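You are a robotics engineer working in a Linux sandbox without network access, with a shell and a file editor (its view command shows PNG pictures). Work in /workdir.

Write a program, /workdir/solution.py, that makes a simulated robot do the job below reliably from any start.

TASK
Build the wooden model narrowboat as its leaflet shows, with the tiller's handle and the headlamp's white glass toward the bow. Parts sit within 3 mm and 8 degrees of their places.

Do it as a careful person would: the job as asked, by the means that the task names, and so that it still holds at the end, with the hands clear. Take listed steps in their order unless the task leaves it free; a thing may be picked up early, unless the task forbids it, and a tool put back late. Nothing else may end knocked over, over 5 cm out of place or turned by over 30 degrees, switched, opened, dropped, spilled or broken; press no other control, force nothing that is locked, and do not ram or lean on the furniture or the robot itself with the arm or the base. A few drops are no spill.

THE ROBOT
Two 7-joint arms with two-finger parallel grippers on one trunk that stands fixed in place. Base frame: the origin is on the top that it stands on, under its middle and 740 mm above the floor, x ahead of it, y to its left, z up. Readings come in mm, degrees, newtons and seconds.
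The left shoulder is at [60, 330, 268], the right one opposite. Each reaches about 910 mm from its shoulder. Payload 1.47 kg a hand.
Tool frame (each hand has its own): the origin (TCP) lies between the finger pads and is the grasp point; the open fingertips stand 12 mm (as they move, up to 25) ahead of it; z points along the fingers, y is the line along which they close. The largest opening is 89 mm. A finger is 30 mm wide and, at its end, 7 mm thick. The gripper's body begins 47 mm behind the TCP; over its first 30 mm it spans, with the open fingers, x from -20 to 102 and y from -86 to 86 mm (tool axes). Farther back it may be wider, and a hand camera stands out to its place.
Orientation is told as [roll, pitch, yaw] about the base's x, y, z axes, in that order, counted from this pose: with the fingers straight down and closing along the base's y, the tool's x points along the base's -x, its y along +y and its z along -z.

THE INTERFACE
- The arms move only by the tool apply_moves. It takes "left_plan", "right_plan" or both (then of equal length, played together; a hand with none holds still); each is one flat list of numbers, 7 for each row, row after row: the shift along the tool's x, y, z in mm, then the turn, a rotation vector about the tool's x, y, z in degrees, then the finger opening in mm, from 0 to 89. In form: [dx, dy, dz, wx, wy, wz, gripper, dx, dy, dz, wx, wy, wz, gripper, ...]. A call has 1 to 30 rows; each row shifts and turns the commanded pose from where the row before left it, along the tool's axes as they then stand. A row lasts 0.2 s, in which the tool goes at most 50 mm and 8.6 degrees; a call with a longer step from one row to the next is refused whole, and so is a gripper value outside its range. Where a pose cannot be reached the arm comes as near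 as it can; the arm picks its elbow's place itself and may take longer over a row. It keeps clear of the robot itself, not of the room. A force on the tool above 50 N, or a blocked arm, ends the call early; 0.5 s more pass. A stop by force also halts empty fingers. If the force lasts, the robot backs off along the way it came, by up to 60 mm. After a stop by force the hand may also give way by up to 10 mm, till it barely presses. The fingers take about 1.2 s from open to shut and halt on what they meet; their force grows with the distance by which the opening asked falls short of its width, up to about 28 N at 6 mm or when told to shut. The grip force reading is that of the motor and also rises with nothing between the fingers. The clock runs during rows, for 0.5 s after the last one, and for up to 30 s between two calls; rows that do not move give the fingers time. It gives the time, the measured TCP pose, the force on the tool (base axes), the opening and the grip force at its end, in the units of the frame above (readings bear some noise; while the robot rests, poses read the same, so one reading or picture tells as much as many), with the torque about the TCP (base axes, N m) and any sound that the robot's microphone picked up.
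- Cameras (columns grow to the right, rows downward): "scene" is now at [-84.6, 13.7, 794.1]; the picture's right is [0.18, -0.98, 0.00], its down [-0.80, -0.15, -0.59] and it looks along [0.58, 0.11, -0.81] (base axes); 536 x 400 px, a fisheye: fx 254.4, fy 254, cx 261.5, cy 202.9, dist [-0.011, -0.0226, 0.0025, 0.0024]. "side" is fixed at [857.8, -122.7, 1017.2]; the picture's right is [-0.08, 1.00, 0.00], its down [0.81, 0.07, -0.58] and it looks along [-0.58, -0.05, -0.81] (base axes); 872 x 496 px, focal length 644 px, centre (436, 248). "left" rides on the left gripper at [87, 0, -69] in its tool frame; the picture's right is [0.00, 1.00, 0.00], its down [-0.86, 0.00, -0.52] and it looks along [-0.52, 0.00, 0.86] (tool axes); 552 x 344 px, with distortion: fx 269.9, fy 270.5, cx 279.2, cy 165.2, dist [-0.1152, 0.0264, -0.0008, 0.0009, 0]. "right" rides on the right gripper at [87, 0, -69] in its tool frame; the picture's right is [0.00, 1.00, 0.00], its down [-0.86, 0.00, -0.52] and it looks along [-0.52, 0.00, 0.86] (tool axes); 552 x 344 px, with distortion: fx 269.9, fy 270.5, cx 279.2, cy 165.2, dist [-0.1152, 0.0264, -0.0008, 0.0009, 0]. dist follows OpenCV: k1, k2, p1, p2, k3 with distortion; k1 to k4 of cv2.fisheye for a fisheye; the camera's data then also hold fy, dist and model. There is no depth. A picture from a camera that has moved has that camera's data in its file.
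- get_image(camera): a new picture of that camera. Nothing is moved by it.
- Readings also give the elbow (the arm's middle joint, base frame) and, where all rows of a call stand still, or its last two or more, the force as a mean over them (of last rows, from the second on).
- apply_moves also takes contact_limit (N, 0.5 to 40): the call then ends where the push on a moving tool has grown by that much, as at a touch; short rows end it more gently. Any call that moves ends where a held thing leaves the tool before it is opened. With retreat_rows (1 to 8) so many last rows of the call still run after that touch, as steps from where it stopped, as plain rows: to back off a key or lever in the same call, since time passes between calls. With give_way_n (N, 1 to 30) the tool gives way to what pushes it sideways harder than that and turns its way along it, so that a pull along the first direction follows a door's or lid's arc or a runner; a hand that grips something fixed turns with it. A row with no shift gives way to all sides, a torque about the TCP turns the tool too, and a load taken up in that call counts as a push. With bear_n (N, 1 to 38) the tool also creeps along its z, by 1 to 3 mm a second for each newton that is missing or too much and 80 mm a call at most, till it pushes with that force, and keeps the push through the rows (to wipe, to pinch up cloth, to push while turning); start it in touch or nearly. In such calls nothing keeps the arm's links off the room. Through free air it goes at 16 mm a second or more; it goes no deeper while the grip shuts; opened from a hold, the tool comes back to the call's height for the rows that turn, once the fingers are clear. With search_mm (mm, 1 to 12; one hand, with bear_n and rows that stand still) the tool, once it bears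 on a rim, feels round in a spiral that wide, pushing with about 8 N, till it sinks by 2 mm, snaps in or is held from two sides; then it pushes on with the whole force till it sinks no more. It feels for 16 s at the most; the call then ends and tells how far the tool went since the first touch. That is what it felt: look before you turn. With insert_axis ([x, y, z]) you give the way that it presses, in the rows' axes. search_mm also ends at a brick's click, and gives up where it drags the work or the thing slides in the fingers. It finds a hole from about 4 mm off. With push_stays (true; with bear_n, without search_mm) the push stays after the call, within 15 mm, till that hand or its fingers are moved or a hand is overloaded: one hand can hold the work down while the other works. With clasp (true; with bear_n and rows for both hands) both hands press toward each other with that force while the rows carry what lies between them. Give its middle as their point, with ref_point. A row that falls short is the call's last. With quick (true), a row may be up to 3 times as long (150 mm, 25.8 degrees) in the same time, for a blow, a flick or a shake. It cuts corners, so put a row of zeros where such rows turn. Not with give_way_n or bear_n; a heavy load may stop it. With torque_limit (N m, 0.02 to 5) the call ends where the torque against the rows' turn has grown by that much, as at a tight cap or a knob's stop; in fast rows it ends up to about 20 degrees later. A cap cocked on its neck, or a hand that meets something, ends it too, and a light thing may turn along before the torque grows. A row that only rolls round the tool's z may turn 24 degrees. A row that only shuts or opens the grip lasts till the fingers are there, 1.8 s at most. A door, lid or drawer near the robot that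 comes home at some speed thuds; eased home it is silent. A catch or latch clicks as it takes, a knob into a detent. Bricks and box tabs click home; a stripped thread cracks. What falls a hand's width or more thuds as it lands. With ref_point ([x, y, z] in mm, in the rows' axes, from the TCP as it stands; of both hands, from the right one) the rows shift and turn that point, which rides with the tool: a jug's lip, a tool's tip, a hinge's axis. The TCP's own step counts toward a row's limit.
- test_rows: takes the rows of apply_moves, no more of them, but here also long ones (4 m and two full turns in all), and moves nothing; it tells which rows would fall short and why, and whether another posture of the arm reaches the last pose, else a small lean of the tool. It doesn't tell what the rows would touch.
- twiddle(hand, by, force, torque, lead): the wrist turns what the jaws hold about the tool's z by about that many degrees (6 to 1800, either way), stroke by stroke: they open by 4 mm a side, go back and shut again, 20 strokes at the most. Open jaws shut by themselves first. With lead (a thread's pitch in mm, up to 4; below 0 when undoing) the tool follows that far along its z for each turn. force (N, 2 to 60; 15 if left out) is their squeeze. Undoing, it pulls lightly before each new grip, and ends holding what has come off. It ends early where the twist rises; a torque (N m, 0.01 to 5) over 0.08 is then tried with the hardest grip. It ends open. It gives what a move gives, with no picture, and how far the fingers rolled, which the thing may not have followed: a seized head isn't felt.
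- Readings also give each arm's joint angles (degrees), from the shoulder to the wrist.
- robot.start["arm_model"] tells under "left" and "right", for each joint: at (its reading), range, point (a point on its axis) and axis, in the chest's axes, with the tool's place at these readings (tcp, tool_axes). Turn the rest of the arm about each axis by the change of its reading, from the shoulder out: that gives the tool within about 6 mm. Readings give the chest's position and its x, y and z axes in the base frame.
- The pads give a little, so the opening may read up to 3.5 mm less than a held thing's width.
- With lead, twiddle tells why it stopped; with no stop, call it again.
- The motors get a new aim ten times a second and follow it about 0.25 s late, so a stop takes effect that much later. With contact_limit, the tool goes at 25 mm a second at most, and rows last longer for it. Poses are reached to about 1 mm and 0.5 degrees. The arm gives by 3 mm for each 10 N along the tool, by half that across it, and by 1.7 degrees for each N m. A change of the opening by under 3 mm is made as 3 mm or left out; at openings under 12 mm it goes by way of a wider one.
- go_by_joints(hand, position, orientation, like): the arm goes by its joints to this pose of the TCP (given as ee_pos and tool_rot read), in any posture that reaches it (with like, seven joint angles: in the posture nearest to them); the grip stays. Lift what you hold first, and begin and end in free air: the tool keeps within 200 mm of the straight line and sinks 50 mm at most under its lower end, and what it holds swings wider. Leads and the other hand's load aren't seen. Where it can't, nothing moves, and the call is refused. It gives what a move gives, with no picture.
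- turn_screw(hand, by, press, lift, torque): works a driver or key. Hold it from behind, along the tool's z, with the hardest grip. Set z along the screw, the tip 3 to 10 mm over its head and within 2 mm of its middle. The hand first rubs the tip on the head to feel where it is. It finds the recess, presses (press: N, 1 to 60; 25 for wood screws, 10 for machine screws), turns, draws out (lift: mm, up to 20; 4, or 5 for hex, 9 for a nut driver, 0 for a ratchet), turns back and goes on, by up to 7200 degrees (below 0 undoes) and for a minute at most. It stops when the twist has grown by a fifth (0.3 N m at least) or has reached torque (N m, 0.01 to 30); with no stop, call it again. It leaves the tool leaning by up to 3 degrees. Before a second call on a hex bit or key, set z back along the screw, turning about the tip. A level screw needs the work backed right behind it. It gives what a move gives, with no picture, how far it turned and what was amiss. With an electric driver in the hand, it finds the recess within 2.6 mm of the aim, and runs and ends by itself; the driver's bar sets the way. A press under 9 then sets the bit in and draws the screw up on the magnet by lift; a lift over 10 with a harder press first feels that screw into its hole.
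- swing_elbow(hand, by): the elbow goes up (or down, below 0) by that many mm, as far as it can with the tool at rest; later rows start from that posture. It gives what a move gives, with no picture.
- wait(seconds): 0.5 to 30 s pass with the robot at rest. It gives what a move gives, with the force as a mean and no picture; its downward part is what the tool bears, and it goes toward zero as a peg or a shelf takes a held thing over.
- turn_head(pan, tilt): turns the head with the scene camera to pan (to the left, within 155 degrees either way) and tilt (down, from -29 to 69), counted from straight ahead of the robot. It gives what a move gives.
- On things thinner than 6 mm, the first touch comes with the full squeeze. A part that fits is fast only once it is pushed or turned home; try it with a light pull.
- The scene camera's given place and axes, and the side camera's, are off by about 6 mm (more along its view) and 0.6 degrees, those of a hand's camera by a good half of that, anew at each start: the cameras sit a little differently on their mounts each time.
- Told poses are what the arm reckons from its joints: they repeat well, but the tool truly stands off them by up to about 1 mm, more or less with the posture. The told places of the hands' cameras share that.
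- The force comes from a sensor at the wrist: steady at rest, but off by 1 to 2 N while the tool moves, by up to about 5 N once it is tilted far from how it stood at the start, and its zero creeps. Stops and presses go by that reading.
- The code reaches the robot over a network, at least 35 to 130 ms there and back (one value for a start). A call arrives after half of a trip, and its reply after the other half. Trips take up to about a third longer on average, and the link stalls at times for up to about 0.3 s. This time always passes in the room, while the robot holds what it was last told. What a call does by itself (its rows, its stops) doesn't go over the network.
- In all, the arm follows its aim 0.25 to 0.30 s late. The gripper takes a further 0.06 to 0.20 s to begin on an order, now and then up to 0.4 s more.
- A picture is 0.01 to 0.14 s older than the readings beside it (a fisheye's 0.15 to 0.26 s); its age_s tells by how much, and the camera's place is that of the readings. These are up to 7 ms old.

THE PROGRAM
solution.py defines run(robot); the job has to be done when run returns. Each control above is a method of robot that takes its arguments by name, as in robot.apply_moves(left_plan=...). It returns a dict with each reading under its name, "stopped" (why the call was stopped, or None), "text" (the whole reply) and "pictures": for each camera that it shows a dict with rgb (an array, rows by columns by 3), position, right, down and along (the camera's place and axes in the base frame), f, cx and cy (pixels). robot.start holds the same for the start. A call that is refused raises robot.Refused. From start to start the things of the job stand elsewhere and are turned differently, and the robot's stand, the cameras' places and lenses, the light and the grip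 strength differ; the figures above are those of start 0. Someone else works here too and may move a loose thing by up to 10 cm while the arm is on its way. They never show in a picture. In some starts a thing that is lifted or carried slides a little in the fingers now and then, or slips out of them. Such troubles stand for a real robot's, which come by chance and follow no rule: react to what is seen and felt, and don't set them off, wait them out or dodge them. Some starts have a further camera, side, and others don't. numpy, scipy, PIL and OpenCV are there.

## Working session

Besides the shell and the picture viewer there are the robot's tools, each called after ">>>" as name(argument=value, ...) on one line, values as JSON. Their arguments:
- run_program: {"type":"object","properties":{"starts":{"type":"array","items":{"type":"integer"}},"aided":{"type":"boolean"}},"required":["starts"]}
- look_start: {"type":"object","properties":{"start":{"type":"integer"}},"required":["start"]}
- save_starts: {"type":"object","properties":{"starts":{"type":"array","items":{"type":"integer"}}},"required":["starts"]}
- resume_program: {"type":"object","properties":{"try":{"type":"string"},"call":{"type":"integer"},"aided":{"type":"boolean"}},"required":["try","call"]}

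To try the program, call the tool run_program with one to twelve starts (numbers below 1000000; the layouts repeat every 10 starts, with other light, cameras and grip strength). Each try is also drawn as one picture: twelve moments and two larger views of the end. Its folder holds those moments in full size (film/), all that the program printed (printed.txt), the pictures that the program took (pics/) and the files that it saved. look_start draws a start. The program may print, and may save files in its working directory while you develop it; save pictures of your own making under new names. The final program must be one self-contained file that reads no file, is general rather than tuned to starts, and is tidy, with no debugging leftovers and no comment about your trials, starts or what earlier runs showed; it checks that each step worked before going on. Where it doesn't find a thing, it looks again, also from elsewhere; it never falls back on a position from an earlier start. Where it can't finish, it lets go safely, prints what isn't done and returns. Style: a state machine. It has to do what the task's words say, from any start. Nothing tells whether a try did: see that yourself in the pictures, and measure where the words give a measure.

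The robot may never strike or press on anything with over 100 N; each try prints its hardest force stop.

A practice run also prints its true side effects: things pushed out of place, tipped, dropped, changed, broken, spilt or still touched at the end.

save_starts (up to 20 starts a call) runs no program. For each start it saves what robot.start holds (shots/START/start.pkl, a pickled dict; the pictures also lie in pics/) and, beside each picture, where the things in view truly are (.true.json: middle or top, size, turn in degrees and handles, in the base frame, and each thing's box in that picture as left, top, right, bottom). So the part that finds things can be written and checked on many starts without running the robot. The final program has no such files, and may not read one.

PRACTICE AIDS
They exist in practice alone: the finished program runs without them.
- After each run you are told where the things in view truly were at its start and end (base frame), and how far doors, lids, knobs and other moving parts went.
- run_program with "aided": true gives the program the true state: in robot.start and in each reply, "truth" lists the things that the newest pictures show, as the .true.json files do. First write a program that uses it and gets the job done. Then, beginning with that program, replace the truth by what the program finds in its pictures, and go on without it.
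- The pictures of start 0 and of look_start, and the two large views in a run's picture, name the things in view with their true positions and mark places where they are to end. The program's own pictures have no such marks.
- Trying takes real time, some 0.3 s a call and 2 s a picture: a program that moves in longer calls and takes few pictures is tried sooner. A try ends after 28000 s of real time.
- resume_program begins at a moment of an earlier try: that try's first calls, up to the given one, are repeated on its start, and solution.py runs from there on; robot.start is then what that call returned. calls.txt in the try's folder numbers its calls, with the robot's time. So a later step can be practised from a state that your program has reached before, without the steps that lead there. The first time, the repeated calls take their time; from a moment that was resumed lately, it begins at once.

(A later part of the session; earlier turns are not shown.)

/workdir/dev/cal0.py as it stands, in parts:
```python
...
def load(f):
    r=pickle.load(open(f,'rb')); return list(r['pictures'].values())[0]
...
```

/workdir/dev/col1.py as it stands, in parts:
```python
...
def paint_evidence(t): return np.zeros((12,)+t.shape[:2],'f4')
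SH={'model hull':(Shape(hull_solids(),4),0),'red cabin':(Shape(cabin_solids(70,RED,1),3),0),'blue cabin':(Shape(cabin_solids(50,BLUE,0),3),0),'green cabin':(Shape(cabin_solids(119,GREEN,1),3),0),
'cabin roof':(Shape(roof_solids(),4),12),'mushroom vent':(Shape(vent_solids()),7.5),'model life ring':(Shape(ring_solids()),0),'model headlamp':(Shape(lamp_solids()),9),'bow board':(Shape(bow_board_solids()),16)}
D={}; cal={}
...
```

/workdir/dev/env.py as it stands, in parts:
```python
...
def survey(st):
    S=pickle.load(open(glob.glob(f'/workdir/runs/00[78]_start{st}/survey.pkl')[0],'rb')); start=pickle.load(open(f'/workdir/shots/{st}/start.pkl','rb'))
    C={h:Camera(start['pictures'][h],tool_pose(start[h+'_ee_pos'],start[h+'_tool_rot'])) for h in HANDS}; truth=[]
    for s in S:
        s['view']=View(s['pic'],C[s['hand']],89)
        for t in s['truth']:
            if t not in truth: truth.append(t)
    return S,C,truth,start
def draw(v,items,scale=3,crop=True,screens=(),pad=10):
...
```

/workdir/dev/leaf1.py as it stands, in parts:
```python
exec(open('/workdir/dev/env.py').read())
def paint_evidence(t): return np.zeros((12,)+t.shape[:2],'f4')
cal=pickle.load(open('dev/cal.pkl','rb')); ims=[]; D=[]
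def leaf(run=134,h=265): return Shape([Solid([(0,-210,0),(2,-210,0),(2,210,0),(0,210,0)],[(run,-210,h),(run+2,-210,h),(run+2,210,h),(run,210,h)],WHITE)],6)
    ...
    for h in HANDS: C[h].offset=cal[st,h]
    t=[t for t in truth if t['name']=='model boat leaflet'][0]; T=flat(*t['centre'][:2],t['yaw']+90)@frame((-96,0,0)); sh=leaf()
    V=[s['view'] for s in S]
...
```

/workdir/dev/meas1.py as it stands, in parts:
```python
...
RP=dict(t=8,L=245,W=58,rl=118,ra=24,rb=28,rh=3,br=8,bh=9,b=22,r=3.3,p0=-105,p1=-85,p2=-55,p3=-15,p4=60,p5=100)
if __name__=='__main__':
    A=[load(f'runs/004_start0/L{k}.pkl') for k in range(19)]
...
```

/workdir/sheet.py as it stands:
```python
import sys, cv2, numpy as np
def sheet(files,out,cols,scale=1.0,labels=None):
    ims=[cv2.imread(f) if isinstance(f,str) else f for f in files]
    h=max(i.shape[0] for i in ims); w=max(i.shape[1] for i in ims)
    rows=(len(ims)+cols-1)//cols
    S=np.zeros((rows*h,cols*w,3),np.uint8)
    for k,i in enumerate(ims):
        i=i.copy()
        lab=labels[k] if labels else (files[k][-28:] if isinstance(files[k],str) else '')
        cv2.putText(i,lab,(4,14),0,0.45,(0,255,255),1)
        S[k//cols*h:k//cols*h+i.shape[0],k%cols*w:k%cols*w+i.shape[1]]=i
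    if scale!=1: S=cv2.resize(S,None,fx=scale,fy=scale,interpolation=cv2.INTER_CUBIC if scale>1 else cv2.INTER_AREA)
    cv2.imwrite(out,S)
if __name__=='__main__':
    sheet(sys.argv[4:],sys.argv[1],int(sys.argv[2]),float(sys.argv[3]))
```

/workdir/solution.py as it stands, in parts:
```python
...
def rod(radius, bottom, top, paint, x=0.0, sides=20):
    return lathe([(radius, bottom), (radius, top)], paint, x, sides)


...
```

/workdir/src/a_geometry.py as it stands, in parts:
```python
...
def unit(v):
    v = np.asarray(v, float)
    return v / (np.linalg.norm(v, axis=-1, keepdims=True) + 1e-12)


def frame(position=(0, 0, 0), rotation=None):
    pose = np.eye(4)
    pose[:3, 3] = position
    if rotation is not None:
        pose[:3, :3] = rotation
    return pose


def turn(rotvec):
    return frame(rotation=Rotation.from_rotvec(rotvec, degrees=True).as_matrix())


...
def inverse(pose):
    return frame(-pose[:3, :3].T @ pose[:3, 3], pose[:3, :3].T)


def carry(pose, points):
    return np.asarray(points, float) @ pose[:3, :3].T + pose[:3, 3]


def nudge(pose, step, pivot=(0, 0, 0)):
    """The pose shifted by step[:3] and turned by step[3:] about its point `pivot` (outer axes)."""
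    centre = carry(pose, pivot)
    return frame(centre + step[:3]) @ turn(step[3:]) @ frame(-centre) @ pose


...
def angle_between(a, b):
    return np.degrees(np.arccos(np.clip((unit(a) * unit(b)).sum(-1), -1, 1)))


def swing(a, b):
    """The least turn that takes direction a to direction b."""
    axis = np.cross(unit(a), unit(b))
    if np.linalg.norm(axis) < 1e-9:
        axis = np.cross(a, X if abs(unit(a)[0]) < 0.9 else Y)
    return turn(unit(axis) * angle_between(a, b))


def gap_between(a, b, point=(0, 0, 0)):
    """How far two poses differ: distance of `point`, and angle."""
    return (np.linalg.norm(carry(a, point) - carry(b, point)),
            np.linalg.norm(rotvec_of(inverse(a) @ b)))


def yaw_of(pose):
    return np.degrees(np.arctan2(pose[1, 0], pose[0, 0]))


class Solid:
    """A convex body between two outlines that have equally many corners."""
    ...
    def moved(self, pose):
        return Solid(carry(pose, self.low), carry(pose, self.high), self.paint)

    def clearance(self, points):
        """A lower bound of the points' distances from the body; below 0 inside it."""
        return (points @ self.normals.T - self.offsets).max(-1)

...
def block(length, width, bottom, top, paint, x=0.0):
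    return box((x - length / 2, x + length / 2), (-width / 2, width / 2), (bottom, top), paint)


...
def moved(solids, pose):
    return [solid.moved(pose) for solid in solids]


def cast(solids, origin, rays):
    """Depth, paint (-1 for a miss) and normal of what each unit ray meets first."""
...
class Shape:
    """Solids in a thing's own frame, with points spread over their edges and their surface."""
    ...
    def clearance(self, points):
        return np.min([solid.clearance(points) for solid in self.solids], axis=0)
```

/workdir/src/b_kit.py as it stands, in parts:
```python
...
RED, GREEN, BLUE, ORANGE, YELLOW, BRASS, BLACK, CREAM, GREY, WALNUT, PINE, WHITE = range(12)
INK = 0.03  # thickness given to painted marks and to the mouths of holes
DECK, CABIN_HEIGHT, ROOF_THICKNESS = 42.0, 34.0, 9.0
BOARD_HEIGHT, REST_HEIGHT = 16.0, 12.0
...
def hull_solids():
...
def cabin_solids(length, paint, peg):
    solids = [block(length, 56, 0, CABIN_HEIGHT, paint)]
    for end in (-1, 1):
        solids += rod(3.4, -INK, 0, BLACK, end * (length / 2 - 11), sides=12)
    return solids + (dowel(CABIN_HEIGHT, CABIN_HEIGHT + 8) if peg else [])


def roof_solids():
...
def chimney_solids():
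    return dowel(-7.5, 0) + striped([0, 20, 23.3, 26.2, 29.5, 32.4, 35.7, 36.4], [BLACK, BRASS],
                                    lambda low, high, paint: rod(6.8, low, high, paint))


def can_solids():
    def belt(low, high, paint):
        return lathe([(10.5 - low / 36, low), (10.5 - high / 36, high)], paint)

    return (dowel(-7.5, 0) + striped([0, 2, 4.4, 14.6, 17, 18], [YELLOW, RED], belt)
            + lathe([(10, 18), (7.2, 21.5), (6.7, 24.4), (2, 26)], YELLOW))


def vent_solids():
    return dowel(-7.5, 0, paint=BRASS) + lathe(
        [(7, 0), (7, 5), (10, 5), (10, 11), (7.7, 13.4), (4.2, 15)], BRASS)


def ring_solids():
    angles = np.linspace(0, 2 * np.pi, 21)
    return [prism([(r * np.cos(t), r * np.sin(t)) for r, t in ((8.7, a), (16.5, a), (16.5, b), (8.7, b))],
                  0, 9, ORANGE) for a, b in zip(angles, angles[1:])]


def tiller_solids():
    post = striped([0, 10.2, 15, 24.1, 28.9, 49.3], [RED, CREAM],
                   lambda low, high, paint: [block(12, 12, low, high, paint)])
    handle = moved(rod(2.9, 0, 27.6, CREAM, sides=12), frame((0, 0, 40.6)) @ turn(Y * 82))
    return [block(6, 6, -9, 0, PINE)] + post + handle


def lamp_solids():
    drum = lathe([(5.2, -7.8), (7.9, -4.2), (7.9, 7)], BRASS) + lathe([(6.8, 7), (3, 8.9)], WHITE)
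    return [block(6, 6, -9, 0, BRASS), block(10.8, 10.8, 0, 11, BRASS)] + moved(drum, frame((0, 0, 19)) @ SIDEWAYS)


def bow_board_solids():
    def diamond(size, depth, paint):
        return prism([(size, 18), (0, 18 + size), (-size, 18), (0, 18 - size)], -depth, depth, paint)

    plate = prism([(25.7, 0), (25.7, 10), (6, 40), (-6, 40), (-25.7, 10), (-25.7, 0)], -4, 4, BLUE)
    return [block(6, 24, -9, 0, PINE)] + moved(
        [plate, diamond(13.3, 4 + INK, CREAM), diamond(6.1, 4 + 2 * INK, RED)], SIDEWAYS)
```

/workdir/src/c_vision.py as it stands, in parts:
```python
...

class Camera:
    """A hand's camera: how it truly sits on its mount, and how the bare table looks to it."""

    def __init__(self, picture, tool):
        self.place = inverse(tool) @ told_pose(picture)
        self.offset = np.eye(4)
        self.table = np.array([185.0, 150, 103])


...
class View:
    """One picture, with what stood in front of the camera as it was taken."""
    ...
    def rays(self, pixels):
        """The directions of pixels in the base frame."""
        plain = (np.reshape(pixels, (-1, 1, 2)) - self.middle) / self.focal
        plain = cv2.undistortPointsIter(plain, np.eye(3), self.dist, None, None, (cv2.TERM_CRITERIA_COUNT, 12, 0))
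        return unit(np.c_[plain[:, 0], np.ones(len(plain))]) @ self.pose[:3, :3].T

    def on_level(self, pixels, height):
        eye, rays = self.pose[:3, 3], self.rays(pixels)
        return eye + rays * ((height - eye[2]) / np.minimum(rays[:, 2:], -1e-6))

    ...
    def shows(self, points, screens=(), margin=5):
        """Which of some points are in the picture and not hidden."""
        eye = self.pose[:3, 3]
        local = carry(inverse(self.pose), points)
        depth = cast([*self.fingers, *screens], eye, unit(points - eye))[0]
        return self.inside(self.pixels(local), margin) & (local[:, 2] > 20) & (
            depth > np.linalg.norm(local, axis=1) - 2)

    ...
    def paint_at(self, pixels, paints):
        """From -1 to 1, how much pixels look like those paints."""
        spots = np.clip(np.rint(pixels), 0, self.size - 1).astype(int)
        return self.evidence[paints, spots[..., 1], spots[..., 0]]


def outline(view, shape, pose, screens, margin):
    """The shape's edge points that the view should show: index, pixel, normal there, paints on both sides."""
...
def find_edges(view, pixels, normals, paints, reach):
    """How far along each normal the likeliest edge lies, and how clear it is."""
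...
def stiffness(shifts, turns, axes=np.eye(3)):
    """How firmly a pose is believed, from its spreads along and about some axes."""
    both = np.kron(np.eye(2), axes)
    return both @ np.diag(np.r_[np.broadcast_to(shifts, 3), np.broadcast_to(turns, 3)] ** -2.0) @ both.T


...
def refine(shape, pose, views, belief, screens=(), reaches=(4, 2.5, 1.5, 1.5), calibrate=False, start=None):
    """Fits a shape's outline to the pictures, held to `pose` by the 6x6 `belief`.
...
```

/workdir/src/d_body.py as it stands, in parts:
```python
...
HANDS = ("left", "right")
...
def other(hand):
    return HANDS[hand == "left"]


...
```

View /workdir/v/a.png

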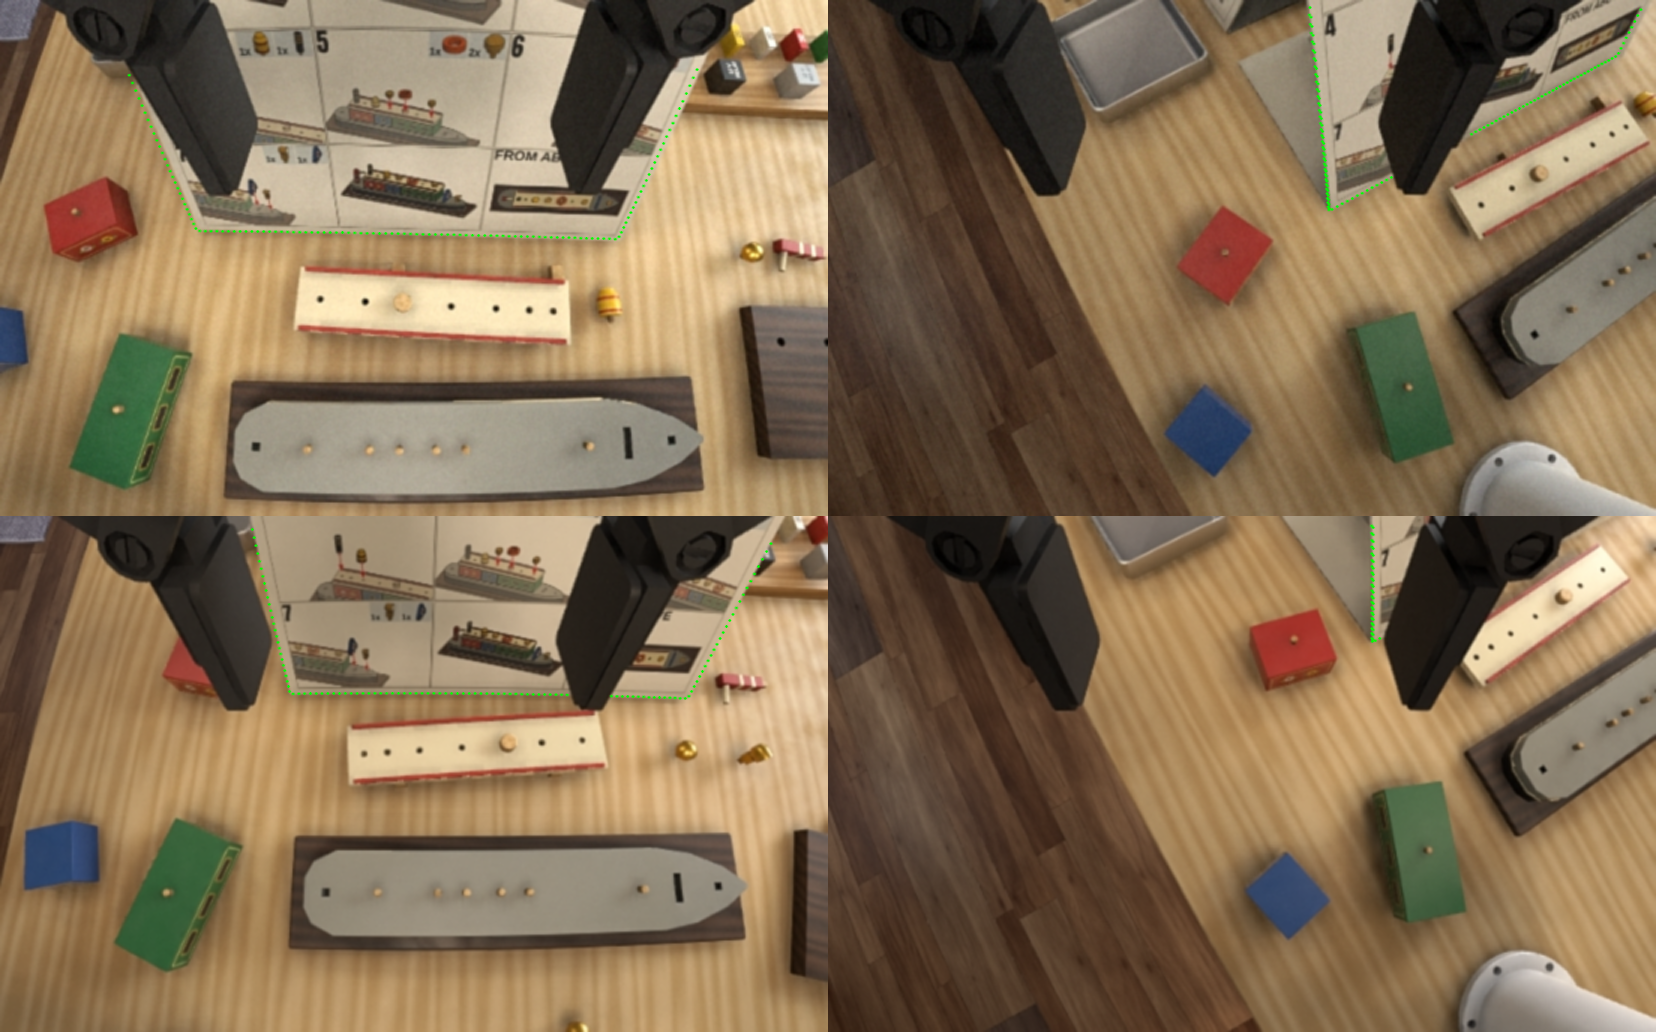

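```bash
cd /workdir && cat >> src/b_kit.py <<'E'


def peg_board_solids():
    top = BOARD_HEIGHT
    solids = [block(210, 140, 0, top, WALNUT)]
    for x in (-78, -26, 26, 78):
        solids += moved(rod(4, top, top + INK, BLACK, x, sides=12), frame(35 * Y))
    return solids + moved([block(8, 8, top, top + INK, BLACK, x) for x in (-26, 26)], frame(-35 * Y))


def leaflet_solids():
    foot = [(0, -210, 4), (2, -210, 4), (2, 210, 4), (0, 210, 4)]
    return [Solid(foot, np.add(foot, (148, 0, 258)), WHITE)]


@dataclass
class Pinch:
    """Two faces by which a part can be held: the axis across them, their distance, and the patch they share."""
    axis: np.ndarray
    width: float
    least: tuple
    most: tuple
    flaw: float = 0.0


@dataclass(eq=False)
class Kind:
    """A kind of thing: its shape, the paints that give it away, and how it can lie and be held."""
    name: str
    shape: Shape
    keys: tuple
    downs: tuple = ()  # directions in its own frame that may point at the table, besides -z
    folds: int = 1  # in how many turns about its z it is the same
    pinches: tuple = ()
    perch: float = 0.0  # the height of its origin when it sits on its holder
    count: int = 1

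    def __post_init__(self):
        self.rests = [self.grounded(swing(down, -Z)) for down in (-Z, *self.downs)]
        self.turns = [turn(Z * 360 * k / self.folds) for k in range(self.folds)]

    def grounded(self, pose, level=0.0):
        return frame(Z * (level - carry(pose, self.shape.corners)[:, 2].min())) @ pose


def leaning(*angles):
    return tuple(carry(turn(X * angle), -Z) for angle in angles)


def cabin(name, length, paint, peg):
    top = CABIN_HEIGHT
    pinches = (Pinch(Y, 56, (-16, 0, 4), (16, 0, top)), Pinch(Z, top, (-24, -28, top / 2), (24, 28, top / 2), 9))
    if length < 75:
        pinches += (Pinch(X, length, (0, -16, 4), (0, 16, top), 4),)
    return Kind(name, Shape(cabin_solids(length, paint, peg), 2.5), (paint,),
                (X, Y, unit((0, 0.28, 1)) if peg else Z), 2, pinches)


ROUND = 24
HULL = Kind("hull", Shape(hull_solids(), 4, 600), (GREY,))
PEG_BOARD = Kind("peg board", Shape(peg_board_solids(), 4), (WALNUT,))
LEAFLET = Kind("leaflet", Shape(leaflet_solids(), 6), (WHITE,))
RED_CABIN, BLUE_CABIN = cabin("red cabin", 70, RED, True), cabin("blue cabin", 50, BLUE, False)
GREEN_CABIN = cabin("green cabin", 119, GREEN, True)
ROOF = Kind("roof", Shape(roof_solids(), 3), (CREAM,), leaning(90, 168), 1,
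            (Pinch(Y, 58, (-16, 0, 0), (16, 0, ROOF_THICKNESS)),), REST_HEIGHT)
CHIMNEY = Kind("chimney", Shape(chimney_solids()), (BLACK, BRASS), leaning(90, 180), ROUND,
               (Pinch(Y, 13.6, (0, 0, 0), (0, 0, 36)),))
CAN = Kind("water can", Shape(can_solids()), (YELLOW,), leaning(91.6, 150), ROUND,
           (Pinch(Y, 20.6, (0, 0, 0), (0, 0, 18)),))
VENT = Kind("vent", Shape(vent_solids()), (BRASS,), leaning(60, 90, 180), ROUND,
            (Pinch(Y, 20, (0, 0, 5), (0, 0, 11)),), count=2)
RING = Kind("life ring", Shape(ring_solids()), (ORANGE,), leaning(25, 50, 90), ROUND,
            (Pinch(Y, 33, (0, 0, 0), (0, 0, 9)),))
TILLER = Kind("tiller", Shape(tiller_solids()), (RED, CREAM), (Y, -Y, -X), 1,
              (Pinch(X, 12, (0, -6, 0), (0, 6, 49)), Pinch(Y, 12, (-6, 0, 0), (6, 0, 49))))
LAMP = Kind("headlamp", Shape(lamp_solids()), (BRASS,), tuple(unit(np.array([X, -X, Y, -Y]) - 0.18 * Z)), 1,
            (Pinch(Y, 15.8, (-4.2, 0, 17), (7, 0, 21)), Pinch(X, 16.7, (0, -2.5, 16.5), (0, 2.5, 21.5), 3)))
BOW_BOARD = Kind("bow board", Shape(bow_board_solids()), (BLUE,), (X,), 2,
                 (Pinch(Y, 51.4, (-4, 0, 0), (4, 0, 10)), Pinch(X, 8, (0, -12, 0), (0, 12, 30), 4)), BOARD_HEIGHT)
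FIXTURES = (HULL, PEG_BOARD, LEAFLET)

ROOF_LEVEL = DECK + CABIN_HEIGHT
ROOF_TOP = ROOF_LEVEL + ROOF_THICKNESS
# The leaflet's order, and each part's seat: along the hull toward the bow, and above the table.
STEPS = ((RED_CABIN, -104.5, DECK), (BLUE_CABIN, -43.5, DECK), (GREEN_CABIN, 42, DECK), (ROOF, -19, ROOF_LEVEL),
         (CHIMNEY, -126.5, ROOF_TOP), (CAN, -74.5, ROOF_TOP), (RING, 8.5, ROOF_TOP), (VENT, -34.5, ROOF_TOP),
         (VENT, 82.5, ROOF_TOP), (TILLER, -172, DECK), (LAMP, 163, DECK), (BOW_BOARD, 125, DECK))
PARTS = tuple(dict.fromkeys(kind for kind, _, _ in STEPS))
E
python3 - <<'E'
s=open('src/c_vision.py').read()
s=s.replace('''class Camera:
''','''TABLE = 12
# For each paint, and last for the table: mean and spread of brightness, redness and blueness (see View._tints).
TINTS = np.array([
    [(-0.45, 0.66, 0.14), (0.32, 0.17, 0.11)], [(-0.73, -0.55, -0.09), (0.30, 0.19, 0.10)],
    [(-0.75, -0.42, 0.65), (0.38, 0.14, 0.14)], [(-0.10, 0.46, -0.25), (0.32, 0.10, 0.20)],
    [(-0.08, 0.12, -0.55), (0.30, 0.10, 0.20)], [(-0.30, 0.11, -0.56), (0.38, 0.10, 0.22)],
    [(-1.40, -0.06, 0.16), (0.42, 0.07, 0.10)], [(0.22, -0.11, 0.14), (0.20, 0.04, 0.05)],
    [(-0.10, -0.15, 0.23), (0.20, 0.03, 0.04)], [(-0.82, 0.01, 0.18), (0.24, 0.05, 0.06)],
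    [(-0.05, 0.01, -0.02), (0.30, 0.05, 0.08)], [(0.03, -0.10, 0.18), (0.25, 0.04, 0.05)],
    [(-0.08, 0.01, -0.01), (0.26, 0.04, 0.055)]], "f4")


def paint_evidence(tints):
    """For each paint and for the table, how much each pixel looks like it: from -1 to 1."""
    distances = np.array([np.sqrt(cv2.transform(np.square((tints - mean) / spread), np.ones((1, 3))))
                          for mean, spread in TINTS])
    rival = np.minimum(distances[TABLE], 3.2)
    evidence = np.clip((rival - distances) / 1.5, -1, 1)
    evidence[TABLE] = np.clip(3 - distances[TABLE], -1, 1)
    return evidence.astype("f2")


class Camera:
''')
s=s.replace("return self.evidence[paints, spots[..., 1], spots[..., 0]]","return self.evidence[paints, spots[..., 1], spots[..., 0]].astype(float)")
open('src/c_vision.py','w').write(s)
E
cat > src/c_vision2.py <<'E'


# ---------------------------------------------------------------- finding things

class Thing:
    """One thing of a kind, where it is believed to be."""

    def __init__(self, kind, pose, merit=0.0):
        self.kind, self.pose, self.merit = kind, pose, merit
        self.solids = moved(kind.shape.solids, pose)
        self.centre = carry(pose, kind.shape.centre)

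    def overlaps(self, other):
        return any((a.kind.shape.clearance(carry(inverse(a.pose) @ b.pose, b.kind.shape.skin)) < -1).mean() > 0.15
                   for a, b in ((self, other), (other, self)))


def solids_of(things):
    return [solid for thing in things for solid in thing.solids]


def cover(view, points):
    """The pixels within the convex outline of some points."""
    local = carry(inverse(view.pose), points)
    mask = np.zeros(view.size[::-1], np.uint8)
    if (local[:, 2] > 20).sum() > 2:
        pixels = np.clip(view.pixels(local[local[:, 2] > 20]), -2000, 2000)
        cv2.fillConvexPoly(mask, cv2.convexHull(np.rint(pixels).astype(np.int32)), 1)
    return cv2.dilate(mask, np.ones((5, 5))) > 0


class Remainder:
    """What a view shows besides the fingers and the things that are known."""

    def __init__(self, view, known):
        self.view, self.evidence = view, view.evidence.astype("f4")
        self.ground = self.evidence[TABLE] > 0
        for thing in known:
            covered = cover(view, carry(thing.pose, thing.kind.shape.edge))
            paints = np.unique(thing.kind.shape.skin_paint).tolist()
            plain = thing.kind in (HULL, PEG_BOARD, ROOF)
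            for paint in paints + [BLACK, WALNUT, CREAM, WHITE, GREY] if plain else range(TABLE):
                self.evidence[paint, covered] = np.minimum(self.evidence[paint, covered], -0.2)
            self.ground |= covered
        self.evidence[:, np.any([cover(view, solid.corners) for solid in view.fingers], axis=0)] = 0
        self.evidence[:, [0, -1]] = self.evidence[:, :, [0, -1]] = 0

    def blobs(self, kind):
        """The middle pixel and the area, in mm2, of each patch that could be a thing of that kind."""
        view, shape = self.view, kind.shape
        mask = cv2.morphologyEx((self.evidence[list(kind.keys)].max(0) > 0.3).astype(np.uint8),
                                cv2.MORPH_OPEN, np.ones((2, 2) if shape.radius < 50 else (5, 5)))
        count, labels, stats, middles = cv2.connectedComponentsWithStats(
            cv2.morphologyEx(mask, cv2.MORPH_CLOSE, np.ones((5, 5))))
        if count == 1:
            return
        spots = view.on_level(middles, 10)
        areas = stats[:, 4] * (np.linalg.norm(spots - view.pose[:3, 3], axis=1) / view.focal[0]) ** 2
        share = areas / (shape.skin_area * np.isin(shape.skin_paint, kind.keys).sum() / 4)
        near = (spots[:, 0] > -80) & (spots[:, 0] < 720) & (abs(spots[:, 1]) < 720)
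        for label in np.flatnonzero(near[1:] & (share[1:] > 0.15) & (share[1:] < 6)) + 1:
            blob = (labels == label).astype(np.uint8)
            around = cv2.dilate(blob, np.ones((11, 11))) > cv2.dilate(blob, np.ones((5, 5)))
            if self.ground[around].mean() > 0.25:
                yield middles[label], min(share[label], 1 / share[label])

    def score(self, shape, rotations, places):
        """How well the shape's paints match in each of many poses, in mm2."""
        view, step = self.view, slice(None, None, len(shape.skin) // 110 + 1)
        seen = inverse(view.pose)
        rotations = (seen[:3, :3] @ rotations).transpose(0, 2, 1).astype("f4")
        points = shape.skin[step].astype("f4") @ rotations + carry(seen, places)[:, None].astype("f4")
        facing = -(shape.skin_normal[step].astype("f4") @ rotations * unit(points.mean(1))[:, None]).sum(2)
        spots = np.clip(view.pixels(points) + 0.5, 0, view.size - 1).astype(int)
        likeness = self.evidence[shape.skin_paint[step], spots[..., 1], spots[..., 0]]
        return (np.maximum(facing, 0) * likeness).sum(1) * shape.skin_area * step.step


def rough_poses(kind, remainders, starts, random):
    """The best poses near some starting ones, sought by sliding and turning them on their level."""
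    shape = kind.shape
    headings = np.arange(0, 360 / (2 if kind.folds == 2 else 1), 30)
    starts = [nudge(start, np.r_[0, 0, 0, Z * heading], shape.centre) for start in starts
              for heading in (headings[:1] if kind.folds == ROUND and abs(start[2, 2]) > 0.99 else headings)]
    rotations = np.array([start[:3, :3] for start in starts])
    centres = np.array([carry(start, shape.centre) for start in starts])
    rows = np.arange(len(starts))
    for size in (1, 0.7, 0.5, 0.35, 0.22, 0.14, 0.08):
        steps = random.normal(0, size, (len(starts), 14, 3)) * [shape.radius / 3, shape.radius / 3, 14]
        steps[:, 0] = 0
        spins = Rotation.from_rotvec(steps.reshape(-1, 3) * Z, degrees=True).as_matrix().reshape(-1, 14, 3, 3)
        tried, middles = spins @ rotations[:, None], centres[:, None] + steps * [1, 1, 0]
        places = (middles - tried @ shape.centre).reshape(-1, 3)
        scores = sum(remainder.score(shape, tried.reshape(-1, 3, 3), places) for remainder in remainders)
        best = scores.reshape(-1, 14).argmax(1)
        rotations, centres = tried[rows, best], middles[rows, best]
    scores = scores.reshape(-1, 14).max(1)
    poses = []
    for row in np.argsort(-scores):
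        pose = frame(centres[row] - rotations[row] @ shape.centre, rotations[row])
        if scores[row] > max(0, 0.7 * scores.max()) and all(difference(kind, pose, p)[1] > 24 for p in poses):
            poses.append(pose)
    return poses[:6]


def difference(kind, a, b):
    """Distance and angle between two poses of a kind, as far as they can be told apart."""
    apart = gap_between(a, b, kind.shape.centre)[0]
    if kind.folds == ROUND:
        angle = angle_between(a[:3, 2], b[:3, 2])
        return apart, min(angle, 180 - angle) if kind is RING else angle
    return apart, min(gap_between(a @ spin, b)[1] for spin in kind.turns)


def merit_of(shape, pose, views, screens):
    """From 0 to 1, how well the pictures bear a pose out: by its edges, its paints, and what lies round it."""
    edges, spill, paints = [], [], []
    for view in views:
        index, pixels, normals, sides = outline(view, shape, pose, screens, 2.5)
        if len(index) < 6:
            continue
        shift, clear = find_edges(view, pixels, normals, sides, 2)
        told = (sides[0] != sides[1]) & ((sides != PINE).all(0))
        edges += list(((clear > 0.1) * np.exp(-0.5 * (shift / 0.8) ** 2))[told])
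        rim = told & (sides.min(0) < 0)
        outside = pixels + np.where(sides[0] < 0, -3.5, 3.5)[:, None] * normals
        spill += list(view.paint_at(outside, sides.max(0))[rim] > 0.3)
        skin = carry(pose, shape.skin)
        facing = (unit(view.pose[:3, 3] - skin) * (shape.skin_normal @ pose[:3, :3].T)).sum(1) > 0.3
        bare = facing & (shape.skin_paint != PINE) & view.shows(skin, [*screens, *moved(shape.solids, pose)], 2)
        paints += list(view.paint_at(view.pixels(carry(inverse(view.pose), skin[bare])), shape.skin_paint[bare]))
    if min(len(edges), len(spill), len(paints)) < 10:
        return 0.0
    return np.mean(edges) * (1 - np.mean(spill) / 2) * np.clip(0.5 + 0.6 * np.mean(paints), 0, 1)


def seeing(views, kind, pose, screens, most=4):
    """The views that show most of a thing, nearest first."""
    points = carry(pose, kind.shape.skin[::len(kind.shape.skin) // 24])
    shares = [view.shows(points, screens).mean() for view in views]
    ranks = [np.linalg.norm(view.pose[:3, 3] - points.mean(0)) / (share + 0.01) for view, share in zip(views, shares)]
    return [views[k] for k in np.argsort(ranks) if shares[k] > (0.5 if kind.shape.radius < 100 else 0.2)][:most]


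def sharpen(kind, pose, views, screens, reaches=(5, 3, 2, 1.5)):
    """The thing near a rough pose, fitted to its edges."""
    small = kind.shape.radius < 50
    belief = stiffness((8, 8, 1.5), (6, 6, 12) if small else (0.7, 0.7, 5))
    pose = refine(kind.shape, pose, views, belief, screens, reaches if small else (9, 7) + reaches).pose
    return Thing(kind, pose, merit_of(kind.shape, pose, views, screens))


def candidates(kind, remainders, known, random):
    """For each patch of its paints, the thing of that kind that would best explain it."""
    screens, views = solids_of(known), [remainder.view for remainder in remainders]
    sightings = [(likeness, remainder.view, pixel) for remainder in remainders
                 for pixel, likeness in remainder.blobs(kind)]
    tried = []
    for _, view, pixel in sorted(sightings, key=lambda sighting: -sighting[0]):
        eye, ray = view.pose[:3, 3], view.rays(pixel)[0]
        spot = view.on_level(pixel, kind.shape.centre[2] if kind in FIXTURES else 12)[0]
        if len(tried) > 7 + kind.count or any(np.linalg.norm(spot - s) < 0.6 * kind.shape.radius for s in tried):
            continue
        tried.append(spot)
        rests = list(kind.rests) + ([frame(Z * kind.perch)] if kind.perch else [])
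        depth, _, normal = cast(screens, eye, ray[None])
        if normal[0, 2] > 0.9 and kind not in FIXTURES:
            rests += [frame(Z * (eye + depth[0] * ray)[2]) @ rest for rest in [*kind.rests, np.eye(4)]]
        centres = [carry(rest, kind.shape.centre) for rest in rests]
        starts = [frame(view.on_level(pixel, c[2])[0] - c) @ rest for rest, c in zip(rests, centres)]
        watching = list(dict.fromkeys([view] + seeing(views, kind, starts[0], screens)))[:4]
        poses = rough_poses(kind, [remainders[views.index(v)] for v in watching[:3]], starts, random)
        things = [sharpen(kind, pose, watching, screens) for pose in poses]
        if things:
            yield max(things, key=lambda thing: thing.merit)


def discover(kinds, views, known, least=0.3):
    """The things of some kinds that the views show besides those known; each patch goes to the kind it fits best."""
    remainders, random = [Remainder(view, known) for view in views], np.random.default_rng(0)
    offers = [thing for kind in kinds for thing in candidates(kind, remainders, known, random)]
    found = []
    for thing in sorted(offers, key=lambda offer: -offer.merit):
        wanted = sum(other.kind is thing.kind for other in found) < thing.kind.count
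        if thing.merit > least and wanted and not any(thing.overlaps(other) for other in found + known):
            found.append(thing)
    return found
E
cat > dev/find1.py <<'E'
exec(open('/workdir/dev/env.py').read())
cal=pickle.load(open('dev/cal.pkl','rb'))
NAME={'model hull':HULL,'red cabin':RED_CABIN,'blue cabin':BLUE_CABIN,'green cabin':GREEN_CABIN,'cabin roof':ROOF,'model chimney':CHIMNEY,'model water can':CAN,'mushroom vent':VENT,'model life ring':RING,'model tiller':TILLER,'bow board':BOW_BOARD,'model headlamp':LAMP,'model boat leaflet':LEAFLET,'peg board':PEG_BOARD}
_c=candidates; LOG=[]
def candidates(*a):
    t0=time.time(); r=list(_c(*a)); LOG.append((a[0].name,round(time.time()-t0,1),[(t.centre.round().astype(int).tolist(),round(float(t.merit),2)) for t in r])); return r
def report(found,truth):
    out=[]
    for t in truth:
        k=NAME.get(t['name'])
        if not k: continue
        c=[f for f in found if f.kind is k]
        if not c: out.append(f"MISS {k.name} {t['centre']}"); continue
        f=min(c,key=lambda f:np.linalg.norm(f.centre-t['centre'])); d=np.linalg.norm(f.centre-t['centre']); tilt=angle_between(f.pose[:3,2],Z)
        bad=d>(5 if k is not LEAFLET else 30) or abs(tilt-t['tilt'])>12 or (t['tilt']==0 and k.folds<3 and k is not LEAFLET and abs((yaw_of(f.pose)-t['yaw']+180/k.folds)%(360/k.folds)-180/k.folds)>10)
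        out.append(f"{k.name[:6]} {f.merit:.2f}"+(f" BAD(d{d:.0f} t{tilt:.0f}/{t['tilt']} y{yaw_of(f.pose):.0f}/{t['yaw']})" if bad else ''))
    print('  '+', '.join(out))
if __name__=='__main__':
  for st in map(int,sys.argv[2:]):
    S,C,truth,_=survey(st); V=[s['view'] for s in S if s['tag']=='survey']; t0=time.time(); LOG.clear()
    known=discover([HULL],V,[])
    for h in HANDS: C[h].offset=cal[st,h]
    known=[sharpen(HULL,known[0].pose,V,[])]
    for kinds in([ROOF,PEG_BOARD],[LEAFLET],[k for k in PARTS if k is not ROOF]): known+=discover(kinds,V,known)
    print(st,round(time.time()-t0,1)); report(known,truth)
    if sys.argv[1]=='v':
        for l in LOG: print('    ',*l)
        sheet([draw(v,[(t.kind.shape,t.pose) for t in known],1,False) for v in V],'v/a.png',3,1)
E
python3 dev/find1.py v 15
```

```text
15 57.8
  hull 0.76, red ca 0.87, blue c 0.82, green  0.82, roof 0.69, chimne 0.41, water  0.71 BAD(d5 t159/92 y164/81.0), vent 0.59 BAD(d3 t96/0 y-22/9.0), life r 0.82 BAD(d14 t98/0 y17/-177.0), tiller 0.59, MISS bow board [255.0, -303.0, 32.0], headla 0.69 BAD(d389 t52/0 y83/-93.0), leafle 0.82, vent 0.87, peg bo 0.76 BAD(d2 t0/0 y90/-90.0)
     hull 5.8 [([-287, -311, 25], 0.25), ([803, 409, 26], 0.16), ([593, 188, 23], 0.11), ([607, 98, 26], 0.13), ([541, 136, 26], 0.14), ([245, 110, 27], 0.54), ([592, 102, 25], 0.18), ([247, 123, 30], 0.37)]
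     roof 18.3 [([382, 75, 8], 0.23), ([379, 136, 20], 0.69), ([381, 137, 18], 0.65), ([447, 28, 7], 0.2), ([486, 263, 6], 0.18), ([519, 242, 12], 0.2), ([381, 137, 18], 0.65)]
     peg board 0.8 [([290, -227, 7], 0.68), ([290, -226, 7], 0.76), ([200, 855, 8], 0.0)]
     leaflet 1.1 [([509, 140, 129], 0.82), ([566, 106, 129], 0.29), ([569, 149, 129], 0.23), ([143, 202, 131], 0.1), ([-44, -419, 131], 0.29)]
     red cabin 1.4 [([407, 516, 18], 0.87), ([407, 516, 19], 0.84)]
     blue cabin 1.2 [([355, 367, 14], 0.82)]
     green cabin 0.6 [([205, 464, 17], 0.82)]
     chimney 1.3 [([437, -183, 6], 0.41), ([-14, 33, 6], 0.15), ([619, -257, 25], 0.25), ([692, 355, 7], 0.0), ([94, 376, 6], 0.16)]
     water can 2.7 [([496, -287, 11], 0.25), ([24, 80, 11], 0.61), ([240, -406, 12], 0.13), ([84, -125, 13], 0.71), ([86, -127, 11], 0.67)]
     life ring 2.5 [([417, 24, 38], 0.15), ([237, -186, 17], 0.61), ([435, 510, 15], 0.12), ([244, -193, 30], 0.82), ([97, -414, 16], 0.33)]
     vent 6.1 [([497, -291, 13], 0.59), ([450, -180, 6], 0.25), ([387, -53, 12], 0.31), ([27, 81, 14], 0.87), ([687, -269, 8], 0.47), ([87, -129, 16], 0.7), ([386, -54, 13], 0.3), ([389, -53, 15], 0.31)]
     tiller 4.0 [([521, -154, 8], 0.59), ([413, 487, 17], 0.1)]
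     headlamp 7.2 [([505, -292, 7], 0.4), ([384, -55, 18], 0.59), ([695, -271, 7], 0.46), ([20, 83, 9], 0.69), ([448, -172, 9], 0.23), ([670, -300, 18], 0.3), ([81, -128, 8], 0.65), ([81, -125, 10], 0.67)]
     bow board 2.3 [([255, -305, 29], 0.61), ([255, -305, 29], 0.61), ([363, 357, 3], 0.13), ([255, -305, 30], 0.61)]
```

```bash
cd /workdir && cat > dev/find2.py <<'E'
exec(open('/workdir/dev/find1.py').read().split("if __name__")[0])
st=int(sys.argv[1]); S,C,truth,_=survey(st); V=[s['view'] for s in S if s['tag']=='survey']
for h in HANDS: C[h].offset=cal[st,h]
ims=[]
for t in truth:
    k=NAME.get(t['name'])
    if not k or k.shape.radius>40: continue
    row=[]
    for v in seeing(V,k,frame(t['centre']),[],3):
        u=v.pixels(carry(inverse(v.pose),t['centre'])); e=v.evidence[list(k.keys)].max(0).astype('f4')
        a=cv2.getRectSubPix(v.colours,(48,48),tuple(u))[:,:,::-1]; b=cv2.getRectSubPix(e,(48,48),tuple(u))
        row+=[a.astype('u1'),np.dstack([(b*127+128).astype('u1')]*3)]
    ims+=row+[np.zeros((48,48,3),'u1')]*(6-len(row))
sheet(ims,'v/a.png',12,2.7)
E
python3 dev/find2.py 15
```

```text
(no output)
```

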